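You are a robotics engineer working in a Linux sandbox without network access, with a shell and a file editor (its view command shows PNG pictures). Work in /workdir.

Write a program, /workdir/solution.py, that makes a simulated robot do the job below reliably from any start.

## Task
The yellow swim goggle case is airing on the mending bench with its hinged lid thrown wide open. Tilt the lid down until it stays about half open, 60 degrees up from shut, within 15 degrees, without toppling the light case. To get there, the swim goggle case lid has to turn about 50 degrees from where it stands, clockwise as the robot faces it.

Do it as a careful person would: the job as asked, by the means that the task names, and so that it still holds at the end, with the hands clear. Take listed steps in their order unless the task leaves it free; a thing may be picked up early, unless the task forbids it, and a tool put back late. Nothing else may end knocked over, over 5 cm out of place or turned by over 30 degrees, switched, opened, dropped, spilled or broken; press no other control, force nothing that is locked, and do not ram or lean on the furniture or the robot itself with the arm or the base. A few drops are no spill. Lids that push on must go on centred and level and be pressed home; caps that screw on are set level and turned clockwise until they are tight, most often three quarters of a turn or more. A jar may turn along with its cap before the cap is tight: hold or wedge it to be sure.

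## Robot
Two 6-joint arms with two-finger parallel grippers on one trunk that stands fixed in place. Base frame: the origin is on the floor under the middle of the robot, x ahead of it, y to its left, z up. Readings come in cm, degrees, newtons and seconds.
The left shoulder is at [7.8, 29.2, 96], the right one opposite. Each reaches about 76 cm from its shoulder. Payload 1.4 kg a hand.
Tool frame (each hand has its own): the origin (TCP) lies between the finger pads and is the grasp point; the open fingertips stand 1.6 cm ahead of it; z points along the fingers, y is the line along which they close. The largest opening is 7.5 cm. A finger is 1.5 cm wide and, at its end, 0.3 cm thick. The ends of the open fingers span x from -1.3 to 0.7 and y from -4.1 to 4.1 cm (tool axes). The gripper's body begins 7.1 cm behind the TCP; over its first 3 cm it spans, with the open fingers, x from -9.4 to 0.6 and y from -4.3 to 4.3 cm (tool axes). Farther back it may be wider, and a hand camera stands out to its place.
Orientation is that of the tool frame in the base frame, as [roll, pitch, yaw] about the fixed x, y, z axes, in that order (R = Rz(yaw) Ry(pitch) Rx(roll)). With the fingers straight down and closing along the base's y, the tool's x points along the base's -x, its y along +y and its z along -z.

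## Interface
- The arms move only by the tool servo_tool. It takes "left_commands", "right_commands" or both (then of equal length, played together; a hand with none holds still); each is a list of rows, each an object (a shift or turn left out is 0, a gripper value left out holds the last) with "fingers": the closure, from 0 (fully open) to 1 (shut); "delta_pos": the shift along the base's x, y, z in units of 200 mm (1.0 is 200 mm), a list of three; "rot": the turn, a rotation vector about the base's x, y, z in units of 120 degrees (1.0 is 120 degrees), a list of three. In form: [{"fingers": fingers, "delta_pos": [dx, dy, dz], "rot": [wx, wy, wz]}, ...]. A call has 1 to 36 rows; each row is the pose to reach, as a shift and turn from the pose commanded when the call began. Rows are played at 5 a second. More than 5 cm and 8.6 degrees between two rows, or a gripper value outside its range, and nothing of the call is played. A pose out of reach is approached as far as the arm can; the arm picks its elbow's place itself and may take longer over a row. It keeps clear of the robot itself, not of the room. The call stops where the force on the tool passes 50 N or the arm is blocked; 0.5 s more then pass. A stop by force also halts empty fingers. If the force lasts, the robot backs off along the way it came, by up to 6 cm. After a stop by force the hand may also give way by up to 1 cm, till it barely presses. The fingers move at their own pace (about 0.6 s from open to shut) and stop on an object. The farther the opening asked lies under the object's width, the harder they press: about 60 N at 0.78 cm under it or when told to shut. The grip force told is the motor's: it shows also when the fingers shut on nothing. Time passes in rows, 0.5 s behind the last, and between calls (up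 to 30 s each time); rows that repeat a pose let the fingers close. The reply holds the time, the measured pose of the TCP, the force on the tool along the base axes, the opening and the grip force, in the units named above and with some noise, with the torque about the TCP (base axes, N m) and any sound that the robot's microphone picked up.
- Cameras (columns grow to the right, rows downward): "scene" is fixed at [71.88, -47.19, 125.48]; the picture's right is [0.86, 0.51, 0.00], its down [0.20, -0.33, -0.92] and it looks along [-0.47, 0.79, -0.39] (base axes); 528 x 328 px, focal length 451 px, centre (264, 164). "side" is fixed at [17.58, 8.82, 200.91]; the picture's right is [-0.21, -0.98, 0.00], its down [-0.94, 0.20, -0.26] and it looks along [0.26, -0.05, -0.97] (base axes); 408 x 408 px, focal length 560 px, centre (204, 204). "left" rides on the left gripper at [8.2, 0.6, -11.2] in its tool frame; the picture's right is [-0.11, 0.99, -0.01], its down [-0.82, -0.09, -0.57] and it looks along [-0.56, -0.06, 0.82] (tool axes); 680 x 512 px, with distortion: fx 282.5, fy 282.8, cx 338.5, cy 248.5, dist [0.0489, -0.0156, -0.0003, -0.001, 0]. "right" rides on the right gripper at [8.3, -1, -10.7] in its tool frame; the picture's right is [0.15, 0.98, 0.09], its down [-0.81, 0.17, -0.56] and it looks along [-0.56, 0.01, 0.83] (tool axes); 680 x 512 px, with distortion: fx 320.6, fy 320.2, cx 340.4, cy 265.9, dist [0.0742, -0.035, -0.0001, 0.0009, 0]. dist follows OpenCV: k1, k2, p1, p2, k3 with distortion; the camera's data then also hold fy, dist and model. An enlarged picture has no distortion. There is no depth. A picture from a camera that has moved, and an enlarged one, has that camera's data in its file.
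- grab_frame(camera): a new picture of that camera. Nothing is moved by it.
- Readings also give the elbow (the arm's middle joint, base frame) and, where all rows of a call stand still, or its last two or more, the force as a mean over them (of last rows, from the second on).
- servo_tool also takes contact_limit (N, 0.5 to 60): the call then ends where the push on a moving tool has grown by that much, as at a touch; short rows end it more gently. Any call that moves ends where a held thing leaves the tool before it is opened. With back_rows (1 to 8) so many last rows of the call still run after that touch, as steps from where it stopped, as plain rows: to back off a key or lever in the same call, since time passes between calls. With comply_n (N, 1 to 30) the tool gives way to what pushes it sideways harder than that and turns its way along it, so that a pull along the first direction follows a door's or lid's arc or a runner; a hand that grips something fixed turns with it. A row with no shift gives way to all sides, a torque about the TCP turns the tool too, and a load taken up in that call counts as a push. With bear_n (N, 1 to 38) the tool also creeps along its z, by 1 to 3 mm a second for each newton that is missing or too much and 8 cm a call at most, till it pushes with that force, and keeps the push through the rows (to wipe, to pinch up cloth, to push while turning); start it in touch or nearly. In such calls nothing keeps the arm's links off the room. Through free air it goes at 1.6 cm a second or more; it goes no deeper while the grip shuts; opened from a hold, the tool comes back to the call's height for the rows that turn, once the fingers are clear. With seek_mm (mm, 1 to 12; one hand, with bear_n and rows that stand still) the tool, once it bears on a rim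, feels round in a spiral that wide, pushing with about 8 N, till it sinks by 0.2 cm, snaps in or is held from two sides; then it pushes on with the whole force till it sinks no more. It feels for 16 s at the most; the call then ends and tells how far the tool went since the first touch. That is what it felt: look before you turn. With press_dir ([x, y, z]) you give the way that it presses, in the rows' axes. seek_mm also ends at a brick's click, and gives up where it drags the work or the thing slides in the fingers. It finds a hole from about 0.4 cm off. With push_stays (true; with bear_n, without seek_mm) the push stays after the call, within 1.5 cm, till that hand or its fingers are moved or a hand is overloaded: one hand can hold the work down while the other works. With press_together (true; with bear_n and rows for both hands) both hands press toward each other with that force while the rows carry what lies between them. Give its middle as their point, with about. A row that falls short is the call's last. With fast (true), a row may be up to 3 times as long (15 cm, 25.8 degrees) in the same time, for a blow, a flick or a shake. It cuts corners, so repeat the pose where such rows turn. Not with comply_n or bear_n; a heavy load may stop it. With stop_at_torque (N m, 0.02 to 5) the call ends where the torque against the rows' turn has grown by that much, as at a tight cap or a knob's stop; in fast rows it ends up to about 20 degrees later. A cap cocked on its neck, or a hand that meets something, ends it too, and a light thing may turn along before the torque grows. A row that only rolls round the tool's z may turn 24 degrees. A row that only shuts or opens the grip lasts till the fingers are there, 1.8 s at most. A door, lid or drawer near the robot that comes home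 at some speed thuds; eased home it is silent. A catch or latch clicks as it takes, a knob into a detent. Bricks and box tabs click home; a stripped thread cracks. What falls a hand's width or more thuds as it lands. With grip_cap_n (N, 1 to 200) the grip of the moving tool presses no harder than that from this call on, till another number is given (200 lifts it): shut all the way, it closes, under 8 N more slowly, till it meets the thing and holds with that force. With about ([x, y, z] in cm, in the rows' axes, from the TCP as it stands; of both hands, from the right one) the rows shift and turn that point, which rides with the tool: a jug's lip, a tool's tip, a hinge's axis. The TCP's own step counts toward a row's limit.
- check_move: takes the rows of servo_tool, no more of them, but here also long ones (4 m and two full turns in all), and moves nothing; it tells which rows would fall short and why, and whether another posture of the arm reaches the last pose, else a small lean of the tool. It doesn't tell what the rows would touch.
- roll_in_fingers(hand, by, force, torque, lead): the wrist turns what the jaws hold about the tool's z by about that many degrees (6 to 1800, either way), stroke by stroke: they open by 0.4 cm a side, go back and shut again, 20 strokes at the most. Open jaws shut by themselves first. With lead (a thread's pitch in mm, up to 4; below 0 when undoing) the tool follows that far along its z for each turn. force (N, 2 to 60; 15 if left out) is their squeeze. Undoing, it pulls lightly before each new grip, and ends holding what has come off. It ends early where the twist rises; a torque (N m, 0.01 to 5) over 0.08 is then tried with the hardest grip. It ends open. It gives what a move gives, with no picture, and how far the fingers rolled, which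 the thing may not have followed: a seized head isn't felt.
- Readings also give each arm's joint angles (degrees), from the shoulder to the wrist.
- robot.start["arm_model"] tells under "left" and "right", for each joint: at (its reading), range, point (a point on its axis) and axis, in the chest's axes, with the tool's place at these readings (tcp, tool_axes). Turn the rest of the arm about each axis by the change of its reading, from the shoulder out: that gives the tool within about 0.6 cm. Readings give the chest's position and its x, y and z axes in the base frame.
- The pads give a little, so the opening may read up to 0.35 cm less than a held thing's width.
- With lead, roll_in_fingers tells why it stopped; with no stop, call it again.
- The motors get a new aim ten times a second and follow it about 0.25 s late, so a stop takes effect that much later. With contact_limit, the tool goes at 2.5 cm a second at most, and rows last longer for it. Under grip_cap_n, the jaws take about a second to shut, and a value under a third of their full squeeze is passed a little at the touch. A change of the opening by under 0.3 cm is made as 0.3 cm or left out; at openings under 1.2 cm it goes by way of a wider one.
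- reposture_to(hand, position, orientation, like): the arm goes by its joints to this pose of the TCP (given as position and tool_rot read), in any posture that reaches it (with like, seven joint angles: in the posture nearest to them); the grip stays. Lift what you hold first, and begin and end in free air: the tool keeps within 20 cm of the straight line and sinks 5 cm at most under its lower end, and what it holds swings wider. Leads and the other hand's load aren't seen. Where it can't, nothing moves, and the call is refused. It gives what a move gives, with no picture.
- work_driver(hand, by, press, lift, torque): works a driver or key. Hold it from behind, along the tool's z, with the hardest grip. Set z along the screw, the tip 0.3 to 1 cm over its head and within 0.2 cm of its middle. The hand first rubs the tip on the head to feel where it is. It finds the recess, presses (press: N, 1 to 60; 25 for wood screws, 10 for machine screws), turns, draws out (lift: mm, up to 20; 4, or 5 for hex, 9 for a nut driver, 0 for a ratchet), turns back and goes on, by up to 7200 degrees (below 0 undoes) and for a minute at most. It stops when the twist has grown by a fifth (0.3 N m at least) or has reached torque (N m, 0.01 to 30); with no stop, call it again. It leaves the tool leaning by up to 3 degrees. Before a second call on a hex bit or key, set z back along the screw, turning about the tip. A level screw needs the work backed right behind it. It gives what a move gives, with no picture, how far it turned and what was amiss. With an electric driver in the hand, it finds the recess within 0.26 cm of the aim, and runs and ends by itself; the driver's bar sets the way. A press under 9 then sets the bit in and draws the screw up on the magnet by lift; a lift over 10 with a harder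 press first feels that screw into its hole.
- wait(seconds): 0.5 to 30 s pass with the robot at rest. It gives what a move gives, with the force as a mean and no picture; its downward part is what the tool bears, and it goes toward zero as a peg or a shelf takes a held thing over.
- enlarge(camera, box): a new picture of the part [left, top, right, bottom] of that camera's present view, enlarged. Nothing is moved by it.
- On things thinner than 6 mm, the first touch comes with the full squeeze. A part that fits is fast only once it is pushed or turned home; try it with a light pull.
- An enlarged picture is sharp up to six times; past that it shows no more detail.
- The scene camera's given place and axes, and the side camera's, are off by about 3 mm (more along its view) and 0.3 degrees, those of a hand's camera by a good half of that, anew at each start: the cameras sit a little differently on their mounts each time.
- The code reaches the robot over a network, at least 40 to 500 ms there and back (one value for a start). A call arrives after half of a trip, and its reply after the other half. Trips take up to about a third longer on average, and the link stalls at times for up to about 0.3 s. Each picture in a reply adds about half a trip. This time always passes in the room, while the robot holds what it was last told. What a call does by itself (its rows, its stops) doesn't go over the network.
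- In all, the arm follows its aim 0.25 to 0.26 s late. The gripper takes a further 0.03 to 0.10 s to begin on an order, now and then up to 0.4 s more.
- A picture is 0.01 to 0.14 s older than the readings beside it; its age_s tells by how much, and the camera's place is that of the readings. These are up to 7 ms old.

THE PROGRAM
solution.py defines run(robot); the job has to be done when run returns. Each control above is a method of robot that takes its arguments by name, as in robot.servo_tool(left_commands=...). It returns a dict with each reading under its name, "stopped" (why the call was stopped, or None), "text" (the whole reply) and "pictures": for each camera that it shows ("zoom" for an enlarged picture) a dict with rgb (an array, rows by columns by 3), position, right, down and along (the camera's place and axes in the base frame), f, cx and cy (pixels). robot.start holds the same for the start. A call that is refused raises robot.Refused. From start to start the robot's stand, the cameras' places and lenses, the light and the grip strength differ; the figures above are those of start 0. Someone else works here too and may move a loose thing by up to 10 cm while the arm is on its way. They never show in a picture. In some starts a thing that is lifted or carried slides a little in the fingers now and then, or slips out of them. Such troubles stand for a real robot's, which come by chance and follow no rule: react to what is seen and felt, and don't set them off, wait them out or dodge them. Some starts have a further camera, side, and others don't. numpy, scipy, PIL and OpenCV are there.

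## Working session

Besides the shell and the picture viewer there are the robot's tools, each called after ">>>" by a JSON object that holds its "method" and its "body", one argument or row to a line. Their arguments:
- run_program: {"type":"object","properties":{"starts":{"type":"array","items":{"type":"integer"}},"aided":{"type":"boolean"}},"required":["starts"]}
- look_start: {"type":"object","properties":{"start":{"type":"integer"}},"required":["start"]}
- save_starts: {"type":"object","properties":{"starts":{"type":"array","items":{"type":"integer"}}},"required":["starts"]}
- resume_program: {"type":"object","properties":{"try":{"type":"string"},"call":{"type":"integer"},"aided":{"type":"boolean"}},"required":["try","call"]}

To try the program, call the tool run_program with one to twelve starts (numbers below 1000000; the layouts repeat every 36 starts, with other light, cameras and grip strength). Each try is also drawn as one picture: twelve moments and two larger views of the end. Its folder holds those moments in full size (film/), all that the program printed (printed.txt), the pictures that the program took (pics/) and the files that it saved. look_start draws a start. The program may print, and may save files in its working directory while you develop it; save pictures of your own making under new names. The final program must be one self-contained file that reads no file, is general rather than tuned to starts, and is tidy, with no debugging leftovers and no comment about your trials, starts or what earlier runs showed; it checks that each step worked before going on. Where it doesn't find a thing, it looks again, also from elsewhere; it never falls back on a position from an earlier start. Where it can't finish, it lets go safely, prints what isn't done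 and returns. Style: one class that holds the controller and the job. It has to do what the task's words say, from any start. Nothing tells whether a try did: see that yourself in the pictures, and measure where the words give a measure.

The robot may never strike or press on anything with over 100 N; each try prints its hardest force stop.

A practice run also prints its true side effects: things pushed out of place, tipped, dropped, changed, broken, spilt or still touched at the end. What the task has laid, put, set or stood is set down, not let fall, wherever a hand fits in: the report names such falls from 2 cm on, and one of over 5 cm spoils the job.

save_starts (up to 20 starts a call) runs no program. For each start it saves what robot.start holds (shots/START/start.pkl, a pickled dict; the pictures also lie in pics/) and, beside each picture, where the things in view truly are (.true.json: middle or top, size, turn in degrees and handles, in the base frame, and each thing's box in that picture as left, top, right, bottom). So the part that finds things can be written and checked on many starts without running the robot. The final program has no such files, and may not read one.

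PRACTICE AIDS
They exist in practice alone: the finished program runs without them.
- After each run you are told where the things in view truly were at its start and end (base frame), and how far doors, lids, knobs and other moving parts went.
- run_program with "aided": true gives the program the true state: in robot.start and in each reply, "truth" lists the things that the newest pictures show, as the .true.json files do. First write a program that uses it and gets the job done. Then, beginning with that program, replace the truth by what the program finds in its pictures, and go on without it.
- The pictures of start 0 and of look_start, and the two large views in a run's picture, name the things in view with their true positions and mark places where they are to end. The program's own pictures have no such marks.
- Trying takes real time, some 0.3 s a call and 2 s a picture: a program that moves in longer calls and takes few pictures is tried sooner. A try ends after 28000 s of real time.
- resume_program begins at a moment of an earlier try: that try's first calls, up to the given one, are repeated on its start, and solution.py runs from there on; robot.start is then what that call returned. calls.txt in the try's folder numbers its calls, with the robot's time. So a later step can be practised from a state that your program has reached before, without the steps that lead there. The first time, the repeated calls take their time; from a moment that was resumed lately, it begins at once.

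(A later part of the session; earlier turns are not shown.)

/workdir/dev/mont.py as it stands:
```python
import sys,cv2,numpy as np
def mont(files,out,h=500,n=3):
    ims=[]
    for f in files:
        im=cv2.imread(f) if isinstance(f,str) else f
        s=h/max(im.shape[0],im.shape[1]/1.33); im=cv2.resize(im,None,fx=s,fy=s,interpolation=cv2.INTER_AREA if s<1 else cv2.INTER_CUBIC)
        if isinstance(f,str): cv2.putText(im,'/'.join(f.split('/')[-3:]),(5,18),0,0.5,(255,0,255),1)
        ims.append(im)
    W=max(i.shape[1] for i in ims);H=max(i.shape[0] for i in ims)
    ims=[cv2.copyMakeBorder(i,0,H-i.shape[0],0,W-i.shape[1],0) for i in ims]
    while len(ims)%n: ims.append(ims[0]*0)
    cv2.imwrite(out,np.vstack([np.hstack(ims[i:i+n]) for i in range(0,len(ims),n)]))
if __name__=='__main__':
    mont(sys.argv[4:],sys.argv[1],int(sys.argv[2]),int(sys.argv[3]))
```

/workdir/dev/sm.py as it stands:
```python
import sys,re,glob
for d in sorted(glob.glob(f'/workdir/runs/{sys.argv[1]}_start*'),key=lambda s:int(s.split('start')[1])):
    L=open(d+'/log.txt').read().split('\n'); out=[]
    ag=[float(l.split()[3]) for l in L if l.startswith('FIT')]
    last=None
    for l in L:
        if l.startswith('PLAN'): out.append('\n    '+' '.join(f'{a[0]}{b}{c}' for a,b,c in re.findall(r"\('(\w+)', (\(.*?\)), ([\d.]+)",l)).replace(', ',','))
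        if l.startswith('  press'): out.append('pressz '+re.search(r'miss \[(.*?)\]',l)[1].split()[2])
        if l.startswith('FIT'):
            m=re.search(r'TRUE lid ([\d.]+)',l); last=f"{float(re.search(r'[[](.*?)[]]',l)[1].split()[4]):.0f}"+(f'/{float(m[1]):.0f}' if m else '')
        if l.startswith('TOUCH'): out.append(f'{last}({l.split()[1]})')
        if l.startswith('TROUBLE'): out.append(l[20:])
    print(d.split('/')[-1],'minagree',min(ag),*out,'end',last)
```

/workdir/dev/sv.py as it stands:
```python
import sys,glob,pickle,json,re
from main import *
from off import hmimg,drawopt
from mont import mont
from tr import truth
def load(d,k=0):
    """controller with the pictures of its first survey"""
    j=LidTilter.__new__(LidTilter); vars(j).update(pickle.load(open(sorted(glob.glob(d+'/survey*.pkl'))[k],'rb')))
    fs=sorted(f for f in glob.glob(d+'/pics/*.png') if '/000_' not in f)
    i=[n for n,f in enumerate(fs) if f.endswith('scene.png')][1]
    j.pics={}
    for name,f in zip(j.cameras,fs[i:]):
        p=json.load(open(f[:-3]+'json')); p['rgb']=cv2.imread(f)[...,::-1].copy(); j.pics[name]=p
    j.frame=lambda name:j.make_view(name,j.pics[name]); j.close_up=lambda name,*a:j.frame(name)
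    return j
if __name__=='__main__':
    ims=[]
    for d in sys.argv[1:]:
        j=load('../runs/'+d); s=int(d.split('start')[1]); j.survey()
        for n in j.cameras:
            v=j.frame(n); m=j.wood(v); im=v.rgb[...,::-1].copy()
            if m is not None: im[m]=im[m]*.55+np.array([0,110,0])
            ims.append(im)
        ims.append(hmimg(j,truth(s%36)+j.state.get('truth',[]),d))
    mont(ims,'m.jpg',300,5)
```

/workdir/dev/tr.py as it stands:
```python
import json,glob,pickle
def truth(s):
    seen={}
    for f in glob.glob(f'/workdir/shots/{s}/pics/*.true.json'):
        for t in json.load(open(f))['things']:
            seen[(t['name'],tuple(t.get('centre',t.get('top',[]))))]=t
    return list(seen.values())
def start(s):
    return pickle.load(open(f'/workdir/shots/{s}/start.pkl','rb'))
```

>>> {"method": "run_program", "body": {
  "starts": [181,253,361,685,505,289,145,649,19,80,78,50],
  "aided": true
}}

```text
start 181: the program ran to its end; ended at 251 s after 161 calls; force stops 0; side effects: none; picture: runs/015_start181/film.png
truly, at the start (base frame, cm): swim goggle case lid middle [62.8, -10.5, 99.6], turned to 110.0 degrees (shut 0.0, open 110.0); body lotion bottle middle [50.4, -22.8, 100.6], turned -60.0 degrees; body lotion pump middle [50.0, -23.0, 110.2], slid to -0.0 (shut 0.0, open 1.3); bubble bath bottle middle [55.6, 9.7, 100.6], turned 16.0 degrees; bubble bath flip lid middle [55.7, 9.6, 108.3], turned to -0.0 degrees (shut 0.0, open 150.0); thread spool middle [67.2, -32.4, 96.1], turned 149.0 degrees; swim goggle case middle [66.5, -6.3, 95.5], turned 140.0 degrees; thread spool middle [71.0, -22.2, 96.1], turned 138.0 degrees; size tab middle [71.0, -10.0, 93.4], turned -104.0 degrees
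truly, at the end (base frame, cm): swim goggle case lid middle [64.5, -8.9, 101.0], turned to 59.6 degrees (shut 0.0, open 110.0); body lotion pump middle [50.0, -23.0, 110.2], slid to -0.0 (shut 0.0, open 1.3); body lotion bottle middle [50.4, -22.8, 100.6], turned -60.0 degrees; bubble bath flip lid middle [55.7, 9.6, 108.3], turned to -0.0 degrees (shut 0.0, open 150.0); bubble bath bottle middle [55.6, 9.7, 100.6], turned 16.0 degrees
truly, parts that move: swim goggle case lid turns from 0 (shut) to 110 (open) degrees: 110 at the start, 59.6 to 110 on the way, 59.6 at the end; body lotion pump slides from 0 (shut) to 13 (open) mm: -0 at the start, -0 to -0 on the way, -0 at the end; bubble bath flip lid turns from 0 (shut) to 150 (open) degrees: -0 at the start, -0 to -0 on the way, -0 at the end; stitch count dial turns from 0 (shut) to 90 (open) degrees: 0 at the start, 0 to 0 on the way, 0 at the end
Done: the lid stands 61 degrees open; 60 were asked for.

start 253: the program ran to its end; ended at 93 s after 95 calls; force stops 0; side effects: none; picture: runs/015_start253/film.png
truly, at the start (base frame, cm): swim goggle case lid middle [62.8, -10.5, 99.6], turned to 110.0 degrees (shut 0.0, open 110.0); body lotion bottle middle [50.4, -22.8, 100.6], turned -60.0 degrees; body lotion pump middle [50.0, -23.0, 110.2], slid to -0.0 (shut 0.0, open 1.3); bubble bath bottle middle [55.6, 9.7, 100.6], turned 16.0 degrees; bubble bath flip lid middle [55.7, 9.6, 108.3], turned to -0.0 degrees (shut 0.0, open 150.0); thread spool middle [67.2, -32.4, 96.1], turned 149.0 degrees; swim goggle case middle [66.5, -6.3, 95.5], turned 140.0 degrees; thread spool middle [71.0, -22.2, 96.1], turned 138.0 degrees; size tab middle [71.0, -10.0, 93.4], turned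 -104.0 degrees
truly, at the end (base frame, cm): swim goggle case lid middle [64.5, -8.7, 101.0], turned to 61.6 degrees (shut 0.0, open 110.0); body lotion pump middle [50.0, -23.0, 110.2], slid to -0.0 (shut 0.0, open 1.3); body lotion bottle middle [50.4, -22.8, 100.6], turned -60.0 degrees; bubble bath flip lid middle [55.7, 9.6, 108.3], turned to -0.0 degrees (shut 0.0, open 150.0); bubble bath bottle middle [55.6, 9.7, 100.6], turned 16.0 degrees
truly, parts that move: swim goggle case lid turns from 0 (shut) to 110 (open) degrees: 110 at the start, 59.2 to 110 on the way, 61.6 at the end; body lotion pump slides from 0 (shut) to 13 (open) mm: -0 at the start, -0 to -0 on the way, -0 at the end; bubble bath flip lid turns from 0 (shut) to 150 (open) degrees: -0 at the start, -0 to -0 on the way, -0 at the end; stitch count dial turns from 0 (shut) to 90 (open) degrees: 0 at the start, 0 to 0 on the way, 0 at the end; sewing machine power switch turns from -10 (shut) to 10 (open) degrees: -10 at the start, -10 to -10 on the way, -10 at the end
Done: the lid stands 63 degrees open; 60 were asked for.

start 361: the program ran to its end; ended at 56 s after 68 calls; force stops 0; side effects: none; picture: runs/015_start361/film.png
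truly, at the start (base frame, cm): swim goggle case lid middle [62.8, -10.5, 99.6], turned to 110.0 degrees (shut 0.0, open 110.0); body lotion bottle middle [50.4, -22.8, 100.6], turned -60.0 degrees; body lotion pump middle [50.1, -23.0, 110.2], slid to -0.0 (shut 0.0, open 1.3); bubble bath bottle middle [55.6, 9.7, 100.6], turned 16.0 degrees; bubble bath flip lid middle [55.7, 9.6, 108.3], turned to -0.0 degrees (shut 0.0, open 150.0); thread spool middle [67.2, -32.4, 96.1], turned 149.0 degrees; swim goggle case middle [66.5, -6.3, 95.5], turned 140.0 degrees; thread spool middle [71.0, -22.2, 96.1], turned 138.0 degrees; size tab middle [71.0, -10.0, 93.4], turned -104.0 degrees
truly, at the end (base frame, cm): swim goggle case lid middle [64.7, -8.3, 101.0], turned to 58.2 degrees (shut 0.0, open 110.0); body lotion pump middle [50.1, -23.0, 110.2], slid to -0.0 (shut 0.0, open 1.3); body lotion bottle middle [50.4, -22.8, 100.6], turned -60.0 degrees; bubble bath flip lid middle [55.7, 9.6, 108.3], turned to -0.0 degrees (shut 0.0, open 150.0); bubble bath bottle middle [55.6, 9.7, 100.6], turned 16.0 degrees
truly, parts that move: swim goggle case lid turns from 0 (shut) to 110 (open) degrees: 110 at the start, 58.2 to 110 on the way, 58.2 at the end; body lotion pump slides from 0 (shut) to 13 (open) mm: -0 at the start, -0 to -0 on the way, -0 at the end; bubble bath flip lid turns from 0 (shut) to 150 (open) degrees: -0 at the start, -0 to -0 on the way, -0 at the end; stitch count dial turns from 0 (shut) to 90 (open) degrees: 0 at the start, 0 to 0 on the way, 0 at the end
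Done: the lid stands 58 degrees open; 60 were asked for.

start 685: the program ran to its end; ended at 116 s after 90 calls; force stops 0; side effects: none; picture: runs/015_start685/film.png
truly, at the start (base frame, cm): swim goggle case lid middle [62.8, -10.5, 99.6], turned to 110.0 degrees (shut 0.0, open 110.0); body lotion bottle middle [50.4, -22.8, 100.6], turned -60.0 degrees; body lotion pump middle [50.1, -23.0, 110.2], slid to -0.0 (shut 0.0, open 1.3); bubble bath bottle middle [55.6, 9.7, 100.6], turned 16.0 degrees; bubble bath flip lid middle [55.7, 9.6, 108.3], turned to -0.0 degrees (shut 0.0, open 150.0); thread spool middle [67.2, -32.4, 96.1], turned 149.0 degrees; swim goggle case middle [66.5, -6.3, 95.5], turned 140.0 degrees; thread spool middle [71.0, -22.2, 96.1], turned 138.0 degrees; size tab middle [71.0, -10.0, 93.4], turned -104.0 degrees
truly, at the end (base frame, cm): swim goggle case lid middle [64.3, -8.5, 101.0], turned to 60.3 degrees (shut 0.0, open 110.0); body lotion pump middle [50.1, -23.0, 110.2], slid to -0.0 (shut 0.0, open 1.3); body lotion bottle middle [50.4, -22.8, 100.6], turned -60.0 degrees; bubble bath flip lid middle [55.7, 9.6, 108.3], turned to -0.0 degrees (shut 0.0, open 150.0); bubble bath bottle middle [55.6, 9.7, 100.6], turned 16.0 degrees
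truly, parts that move: swim goggle case lid turns from 0 (shut) to 110 (open) degrees: 110 at the start, 60.3 to 110 on the way, 60.3 at the end; body lotion pump slides from 0 (shut) to 13 (open) mm: -0 at the start, -0 to -0 on the way, -0 at the end; bubble bath flip lid turns from 0 (shut) to 150 (open) degrees: -0 at the start, -0 to -0 on the way, -0 at the end; stitch count dial turns from 0 (shut) to 90 (open) degrees: 0 at the start, 0 to 0 on the way, 0 at the end; shuttle cover turns from 0 (shut) to 80 (open) degrees: -0 at the start, -0 to -0 on the way, -0 at the end
Done: the lid stands 62 degrees open; 60 were asked for.

start 505: the program ran to its end; ended at 80 s after 73 calls; force stops 0; side effects: none; picture: runs/015_start505/film.png
truly, at the start (base frame, cm): swim goggle case lid middle [62.8, -10.5, 99.6], turned to 110.0 degrees (shut 0.0, open 110.0); body lotion bottle middle [50.4, -22.8, 100.6], turned -60.0 degrees; body lotion pump middle [50.0, -23.0, 110.2], slid to -0.0 (shut 0.0, open 1.3); bubble bath bottle middle [55.6, 9.7, 100.6], turned 16.0 degrees; bubble bath flip lid middle [55.7, 9.6, 108.3], turned to -0.0 degrees (shut 0.0, open 150.0); swim goggle case middle [66.5, -6.3, 95.5], turned 140.0 degrees; thread spool middle [71.0, -22.2, 96.1], turned 138.0 degrees; size tab middle [71.0, -10.0, 93.4], turned -104.0 degrees
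truly, at the end (base frame, cm): swim goggle case lid middle [64.8, -7.3, 101.0], turned to 65.0 degrees (shut 0.0, open 110.0); body lotion pump middle [50.0, -23.0, 110.2], slid to -0.0 (shut 0.0, open 1.3); body lotion bottle middle [50.4, -22.8, 100.6], turned -60.0 degrees; bubble bath flip lid middle [55.7, 9.6, 108.3], turned to -0.0 degrees (shut 0.0, open 150.0); bubble bath bottle middle [55.6, 9.7, 100.6], turned 16.0 degrees
truly, parts that move: swim goggle case lid turns from 0 (shut) to 110 (open) degrees: 110 at the start, 64.9 to 110 on the way, 65 at the end; body lotion pump slides from 0 (shut) to 13 (open) mm: -0 at the start, -0 to -0 on the way, -0 at the end; bubble bath flip lid turns from 0 (shut) to 150 (open) degrees: -0 at the start, -0 to -0 on the way, -0 at the end; stitch count dial turns from 0 (shut) to 90 (open) degrees: 0 at the start, 0 to 0 on the way, 0 at the end
Done: the lid stands 64 degrees open; 60 were asked for.

start 289: the program ran to its end; ended at 106 s after 95 calls; force stops 0; side effects: none; picture: runs/015_start289/film.png
truly, at the start (base frame, cm): swim goggle case lid middle [62.8, -10.5, 99.6], turned to 110.0 degrees (shut 0.0, open 110.0); body lotion bottle middle [50.4, -22.8, 100.6], turned -60.0 degrees; body lotion pump middle [50.1, -23.0, 110.2], slid to -0.0 (shut 0.0, open 1.3); bubble bath bottle middle [55.6, 9.7, 100.6], turned 16.0 degrees; bubble bath flip lid middle [55.7, 9.6, 108.3], turned to -0.0 degrees (shut 0.0, open 150.0); swim goggle case middle [66.5, -6.3, 95.5], turned 140.0 degrees; thread spool middle [71.0, -22.2, 96.1], turned 138.0 degrees; size tab middle [71.0, -10.0, 93.4], turned -104.0 degrees
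truly, at the end (base frame, cm): swim goggle case lid middle [64.5, -8.6, 101.0], turned to 61.8 degrees (shut 0.0, open 110.0); body lotion pump middle [50.1, -23.0, 110.2], slid to -0.0 (shut 0.0, open 1.3); body lotion bottle middle [50.4, -22.8, 100.6], turned -60.0 degrees; bubble bath flip lid middle [55.7, 9.6, 108.3], turned to -0.0 degrees (shut 0.0, open 150.0); bubble bath bottle middle [55.6, 9.7, 100.6], turned 16.0 degrees
truly, parts that move: swim goggle case lid turns from 0 (shut) to 110 (open) degrees: 110 at the start, 61.8 to 110 on the way, 61.8 at the end; body lotion pump slides from 0 (shut) to 13 (open) mm: -0 at the start, -0 to -0 on the way, -0 at the end; bubble bath flip lid turns from 0 (shut) to 150 (open) degrees: -0 at the start, -0 to -0 on the way, -0 at the end; stitch count dial turns from 0 (shut) to 90 (open) degrees: 0 at the start, 0 to 0 on the way, 0 at the end; shuttle cover turns from 0 (shut) to 80 (open) degrees: -0 at the start, -0 to -0 on the way, -0 at the end
Done: the lid stands 63 degrees open; 60 were asked for.

start 145: the program ran to its end; ended at 118 s after 95 calls; force stops 0; side effects: none; picture: runs/015_start145/film.png
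truly, at the start (base frame, cm): swim goggle case lid middle [62.8, -10.5, 99.6], turned to 110.0 degrees (shut 0.0, open 110.0); body lotion bottle middle [50.4, -22.7, 100.6], turned -60.0 degrees; body lotion pump middle [50.0, -22.9, 110.2], slid to -0.0 (shut 0.0, open 1.3); bubble bath bottle middle [55.6, 9.7, 100.6], turned 16.0 degrees; bubble bath flip lid middle [55.7, 9.6, 108.3], turned to -0.0 degrees (shut 0.0, open 150.0); thread spool middle [67.2, -32.4, 96.1], turned 149.0 degrees; swim goggle case middle [66.5, -6.2, 95.5], turned 140.0 degrees; thread spool middle [71.0, -22.2, 96.1], turned 138.0 degrees; size tab middle [71.0, -10.0, 93.4], turned -104.0 degrees
truly, at the end (base frame, cm): swim goggle case lid middle [64.3, -8.8, 101.0], turned to 65.1 degrees (shut 0.0, open 110.0); body lotion pump middle [50.0, -22.9, 110.2], slid to -0.0 (shut 0.0, open 1.3); body lotion bottle middle [50.4, -22.7, 100.6], turned -60.0 degrees; bubble bath flip lid middle [55.7, 9.6, 108.3], turned to -0.0 degrees (shut 0.0, open 150.0); bubble bath bottle middle [55.6, 9.7, 100.6], turned 16.0 degrees
truly, parts that move: swim goggle case lid turns from 0 (shut) to 110 (open) degrees: 110 at the start, 56.5 to 110 on the way, 65.1 at the end; body lotion pump slides from 0 (shut) to 13 (open) mm: -0 at the start, -0 to -0 on the way, -0 at the end; bubble bath flip lid turns from 0 (shut) to 150 (open) degrees: -0 at the start, -0 to -0 on the way, -0 at the end; stitch count dial turns from 0 (shut) to 90 (open) degrees: 0 at the start, 0 to 0 on the way, 0 at the end
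Done: the lid stands 67 degrees open; 60 were asked for.

start 649: the program ran to its end; ended at 96 s after 111 calls; force stops 0; side effects: none; picture: runs/015_start649/film.png
truly, at the start (base frame, cm): swim goggle case lid middle [62.8, -10.5, 99.6], turned to 110.0 degrees (shut 0.0, open 110.0); body lotion bottle middle [50.4, -22.7, 100.6], turned -60.0 degrees; body lotion pump middle [50.0, -23.0, 110.2], slid to -0.0 (shut 0.0, open 1.3); bubble bath bottle middle [55.6, 9.7, 100.6], turned 16.0 degrees; bubble bath flip lid middle [55.7, 9.6, 108.3], turned to -0.0 degrees (shut 0.0, open 150.0); thread spool middle [67.2, -32.4, 96.1], turned 149.0 degrees; swim goggle case middle [66.5, -6.3, 95.5], turned 140.0 degrees; thread spool middle [71.0, -22.2, 96.1], turned 138.0 degrees; size tab middle [71.0, -10.0, 93.4], turned -104.0 degrees
truly, at the end (base frame, cm): swim goggle case lid middle [64.0, -6.7, 99.6], turned to 110.0 degrees (shut 0.0, open 110.0); body lotion pump middle [50.0, -23.0, 110.2], slid to -0.0 (shut 0.0, open 1.3); body lotion bottle middle [50.4, -22.7, 100.6], turned -60.0 degrees; bubble bath flip lid middle [55.7, 9.6, 108.3], turned to -0.0 degrees (shut 0.0, open 150.0); bubble bath bottle middle [55.6, 9.7, 100.6], turned 16.0 degrees
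truly, parts that move: swim goggle case lid turns from 0 (shut) to 110 (open) degrees: 110 at the start, 106 to 110 on the way, 110 at the end; body lotion pump slides from 0 (shut) to 13 (open) mm: -0 at the start, -0 to -0 on the way, -0 at the end; bubble bath flip lid turns from 0 (shut) to 150 (open) degrees: -0 at the start, -0 to -0 on the way, -0 at the end; stitch count dial turns from 0 (shut) to 90 (open) degrees: 0 at the start, 0 to 0 on the way, 0 at the end
Trouble: the case has moved.
Trouble: the case slides along with the lid.
Not done: the lid stands 112 degrees open; 60 were asked for.

start 19: the program ran to its end; ended at 110 s after 90 calls; force stops 0; side effects: none; picture: runs/015_start19/film.png
truly, at the start (base frame, cm): swim goggle case lid middle [50.3, -3.6, 86.8], turned to 102.6 degrees (shut 0.0, open 110.0); allergy tablets box middle [54.2, 16.4, 85.5], turned 68.0 degrees; swim goggle case middle [55.1, -3.6, 82.7], turned 90.0 degrees; thread spool middle [69.2, -8.7, 83.2], turned 138.0 degrees
truly, at the end (base frame, cm): swim goggle case lid middle [52.2, -3.6, 87.7], turned to 62.1 degrees (shut 0.0, open 110.0); allergy tablets box middle [54.2, 16.4, 85.5], turned 68.0 degrees
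truly, parts that move: swim goggle case lid turns from 0 (shut) to 110 (open) degrees: 102.6 at the start, 62.1 to 102.7 on the way, 62.1 at the end; sewing machine power switch turns from -10 (shut) to 10 (open) degrees: -10 at the start, -10 to -10 on the way, -10 at the end; stitch count dial turns from 0 (shut) to 90 (open) degrees: 0 at the start, 0 to 0 on the way, 0 at the end; sewing machine run switch turns from -10 (shut) to 10 (open) degrees: -10 at the start, -10 to -10 on the way, -10 at the end
Done: the lid stands 63 degrees open; 60 were asked for.

start 80: the program ran to its end; ended at 140 s after 99 calls; force stops 0; side effects: none; picture: runs/015_start80/film.png
truly, at the start (base frame, cm): swim goggle case lid middle [58.2, 8.3, 104.4], turned to 110.0 degrees (shut 0.0, open 110.0); fabric dye box middle [58.6, 31.6, 107.0], turned -128.0 degrees; vinegar bottle middle [55.2, -18.7, 111.5], turned 125.0 degrees; swim goggle case middle [63.1, 6.3, 100.4], turned 68.0 degrees
truly, at the end (base frame, cm): swim goggle case lid middle [60.9, 8.0, 105.7], turned to 64.9 degrees (shut 0.0, open 110.0); vinegar bottle middle [55.2, -18.7, 111.5], turned 125.0 degrees; fabric dye box middle [58.6, 31.6, 107.0], turned -128.0 degrees; dry shampoo can middle [69.0, -16.8, 109.2], turned -68.0 degrees; swim goggle case middle [63.7, 6.4, 100.4], turned 61.0 degrees
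truly, parts that move: swim goggle case lid turns from 0 (shut) to 110 (open) degrees: 110 at the start, 64.8 to 110 on the way, 64.9 at the end; stitch count dial turns from 0 (shut) to 90 (open) degrees: 0 at the start, 0 to 0 on the way, 0 at the end; sewing machine power switch turns from -10 (shut) to 10 (open) degrees: -10 at the start, -10 to -10 on the way, -10 at the end; sewing machine run switch turns from -10 (shut) to 10 (open) degrees: -10 at the start, -10 to -10 on the way, -10 at the end
Done: the lid stands 65 degrees open; 60 were asked for.

start 78: the program ran to its end; ended at 84 s after 88 calls; force stops 0; side effects: none; picture: runs/015_start78/film.png
truly, at the start (base frame, cm): swim goggle case lid middle [59.0, -4.7, 101.9], turned to 104.5 degrees (shut 0.0, open 110.0); pain relief box middle [54.2, 20.0, 100.2], turned -168.0 degrees; toilet roll middle [59.5, -26.7, 100.9], turned -85.0 degrees; thread spool middle [70.0, -28.7, 98.2], turned -133.0 degrees; swim goggle case middle [63.1, -1.4, 97.5], turned 128.0 degrees; thread spool middle [65.2, -14.9, 98.2], turned 165.0 degrees
truly, at the end (base frame, cm): swim goggle case lid middle [60.9, -3.5, 102.9], turned to 61.9 degrees (shut 0.0, open 110.0); pain relief box middle [54.2, 20.0, 100.2], turned -168.0 degrees; toilet roll middle [59.5, -26.7, 100.9], turned -85.0 degrees; thread spool middle [65.2, -14.9, 98.2], turned 165.0 degrees; thread spool middle [70.0, -28.7, 98.2], turned -133.0 degrees
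truly, parts that move: swim goggle case lid turns from 0 (shut) to 110 (open) degrees: 104.5 at the start, 61.9 to 104.6 on the way, 61.9 at the end; stitch count dial turns from 0 (shut) to 90 (open) degrees: 0 at the start, 0 to 0 on the way, 0 at the end; shuttle cover turns from 0 (shut) to 80 (open) degrees: -0 at the start, -0 to -0 on the way, -0 at the end; thread tension dial turns from 0 (shut) to 180 (open) degrees: 90 at the start, 90 to 90 on the way, 90 at the end; sewing machine power switch turns from -10 (shut) to 10 (open) degrees: -10 at the start, -10 to -10 on the way, -10 at the end; sewing machine run switch turns from -10 (shut) to 10 (open) degrees: -10 at the start, -10 to -10 on the way, -10 at the end
Done: the lid stands 61 degrees open; 60 were asked for.

start 50: the program ran to its end; ended at 101 s after 89 calls; force stops 0; side effects: none; picture: runs/015_start50/film.png
truly, at the start (base frame, cm): swim goggle case lid middle [65.7, 4.9, 94.1], turned to 110.0 degrees (shut 0.0, open 110.0); thread spool middle [73.2, -14.3, 90.4], turned -118.0 degrees; sewing tape measure middle [79.4, -25.6, 88.6], turned -143.0 degrees; thread spool middle [80.6, -18.5, 90.4], turned 133.0 degrees; swim goggle case middle [69.7, 0.9, 89.9], turned 45.0 degrees
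truly, at the end (base frame, cm): swim goggle case lid middle [67.4, 3.2, 95.5], turned to 63.2 degrees (shut 0.0, open 110.0)
truly, parts that move: swim goggle case lid turns from 0 (shut) to 110 (open) degrees: 110 at the start, 63.2 to 110 on the way, 63.2 at the end; sewing machine power switch turns from -10 (shut) to 10 (open) degrees: -10 at the start, -10 to -10 on the way, -10 at the end; stitch count dial turns from 0 (shut) to 90 (open) degrees: 0 at the start, 0 to 0 on the way, 0 at the end; sewing machine run switch turns from -10 (shut) to 10 (open) degrees: -10 at the start, -10 to -10 on the way, -10 at the end; bobbin winder slides from 0 (shut) to 15 (open) mm: 0 at the start, 0 to 0 on the way, 0 at the end; shuttle cover turns from 0 (shut) to 80 (open) degrees: -0 at the start, -0 to -0 on the way, -0 at the end; thread tension dial turns from 0 (shut) to 180 (open) degrees: 90 at the start, 90 to 90 on the way, 90 at the end
Done: the lid stands 61 degrees open; 60 were asked for.
```

```bash
cd /workdir && cp dev/main.py dev/main_d.py; python3 -W ignore dev/sm.py 015; cd dev;  OMP_NUM_THREADS=1 python3 -W ignore scan.py "[{},dict(w0=1,up=.7,dn=.25),dict(w0=1,up=.5,dn=.25),dict(w0=1,up=.3,dn=.25),dict(w0=.6,sharp=9),dict(w0=1,up=.3,dn=.1,hard=-.09)]" 015 013 010 009
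```

```text
015_start19 minagree 0.65 
    r(70,26,-75)0.29 l(0,30,0,0.4)0.11 pressz -0.45 103/103(24.5) 100/98(1.5) 90/87(2.0) 72/72(4.5) 61/62(3.5) end 63/62
015_start50 minagree 0.79 
    r(70,26,-75)0.19 l(0,30,0,0.4)0.11 pressz -0.27 110/110(16.5) 98/98(6.0) 79/79(8.5) 67/68(7.0) 63/63(5.5) end 61/63
015_start78 minagree 0.77 
    l(60,26,-45)1.81 r(0,30,0,0.4)0.11 pressz 0.15 105/105(19.0) 96/95(4.5) 82/79(1.5) 71/68(1.0) 66/62(-1.0) end 61/62
015_start80 minagree 0.76 
    r(30,14,-60)9.56 l(15,30,0,0.2)0.42 pressz -0.19 110/110(17.0) 105/105(0.0) 91/90(1.5) 75/76(2.5) 67/69(3.0) 67/67(0.5) 66/65(0.0) end 65/65
015_start145 minagree 0.6 
    l(60,26,-45)6.63 r(-45,30,0,0.2)3.84 pressz 0.08 113/110(20.0) 110/108(-0.5) 97/96(0.5) 83/78(-3.0) 69/65(-3.0) 62/57(-1.0) end 67/65
015_start181 minagree 0.8 
    l(60,32,-45)7.78 r(-30,30,0,0.4)4.04 pressz 0.1 111/110(21.5) 104/103(5.0) 82/81(6.0) 70/69(4.5) 63/61(4.5) 
    l(70,32,-30)7.01 r(-45,30,0,0.2)1.32 pressz 0.03 72/71(19.5) 69/67(2.5) 61/60(4.0) end 62/60
015_start253 minagree 0.63 
    l(60,26,-45)7.22 r(-45,30,0,0.2)4.51 pressz -0.06 112/110(22.0) 110/109(-2.0) 96/95(-1.5) 80/78(-4.5) 68/66(-4.0) 62/59(-3.0) end 63/62
015_start289 minagree 0.71 
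    l(60,26,-45)7.16 r(-45,30,0,0.2)4.5 pressz 0.05 110/110(21.0) 106/106(-1.0) 94/93(-1.0) 77/76(-2.0) 67/66(-3.0) 62/62(-2.5) end 63/62
015_start361 minagree 0.77 
    r(-60,30,0,0.4)1.77 110/110(22.0) 110/110(-2.5) 101/102(-5.0) 83/83(-6.5) 70/69(-5.5) 61/59(-4.0) end 58/58
015_start505 minagree 0.78 
    r(-60,30,0,0.4)3.62 110/110(24.5) 109/109(-0.5) 100/100(-1.5) 89/89(-0.5) 79/78(-1.5) 71/70(-2.5) 65/65(-1.5) end 64/65
015_start649 minagree 0.79 
    r(-60,30,50,0.4)1.89 112/110(24.5) 112/110(-4.5) 112/110(-17.5) 108/106(-13.0) 112/110(-14.0) ('the case has moved') 
    r(-30,30,0,0.4)0.4 112/110(23.0) 111/110(-4.5) 111/110(-4.5) ('the case slides along with the lid') end 112/110
015_start685 minagree 0.78 
    l(70,32,-15)8.39 r(-30,30,0,0.4)3.99 pressz 0.15 111/110(18.0) 102/102(4.5) 80/79(5.0) 69/68(2.0) 62/61(0.5) end 62/60
{} 
  MISS 78:1.1 80:5.3 37:0.8 8:2.8 
  TIGHT 181:-0.0 361:-1.5 505:-2.3 649:-0.5 685:-0.4 80:-1.5 37:-0.5 44:-1.5 73:-0.4 76:0.3 1:-1.4 4:0.3 8:-1.5 mean 1.86
{'w0': 1, 'up': 0.7, 'dn': 0.25} 
  MISS 78:1.2 80:3.8 37:2.7 44:1.2 8:3.1 
  TIGHT 145:-0.2 361:-0.4 505:-2.3 685:-0.0 80:-1.2 73:-0.2 1:-0.9 mean 2.22
{'w0': 1, 'up': 0.5, 'dn': 0.25} 
  MISS 78:1.2 80:3.8 37:2.7 44:1.2 8:3.1 
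  TIGHT 145:-0.2 361:-0.4 505:-2.3 685:-0.0 80:-1.2 73:-0.2 1:-0.9 mean 2.22
{'w0': 1, 'up': 0.3, 'dn': 0.25} 
  MISS 78:1.2 80:3.8 37:2.5 44:1.2 8:3.1 
  TIGHT 145:-0.2 361:-0.4 505:-2.3 685:-0.0 80:-1.2 73:-0.2 1:-0.9 mean 2.19
{'w0': 0.6, 'sharp': 9} 
  MISS 78:2.5 80:5.3 37:2.5 44:1.2 8:3.6 
  TIGHT 361:-1.5 505:-2.3 649:-0.5 685:-0.0 80:-1.2 44:-0.5 73:-0.1 1:-0.1 mean 2.17
{'w0': 1, 'up': 0.3, 'dn': 0.1, 'hard': -0.09} 
  MISS 78:2.5 80:4.8 37:3.3 44:0.8 8:2.9 
  TIGHT 145:-1.2 181:-0.0 289:-0.1 361:-1.9 505:-2.3 649:-0.5 685:-0.2 80:-1.2 40:-2.5 73:-0.2 76:0.2 1:-2.3 4:0.4 8:-0.2 mean 1.73
```

```bash
cd /workdir/dev && sed -i 's/if m is not None: im\[m\]=im\[m\]\*.55+np.array(\[0,110,0\])/if m is not None: im=(im*(1-.45*m[...,None])+m[...,None]*[0,110,0]).astype(np.uint8)/; s/mont(ims,.m.jpg.,300,5)/mont(ims,"m.jpg",260,5)/' sv.py && python3 -W ignore sv.py 015_start{649,505,361,80}
```

```text
(no output)
```

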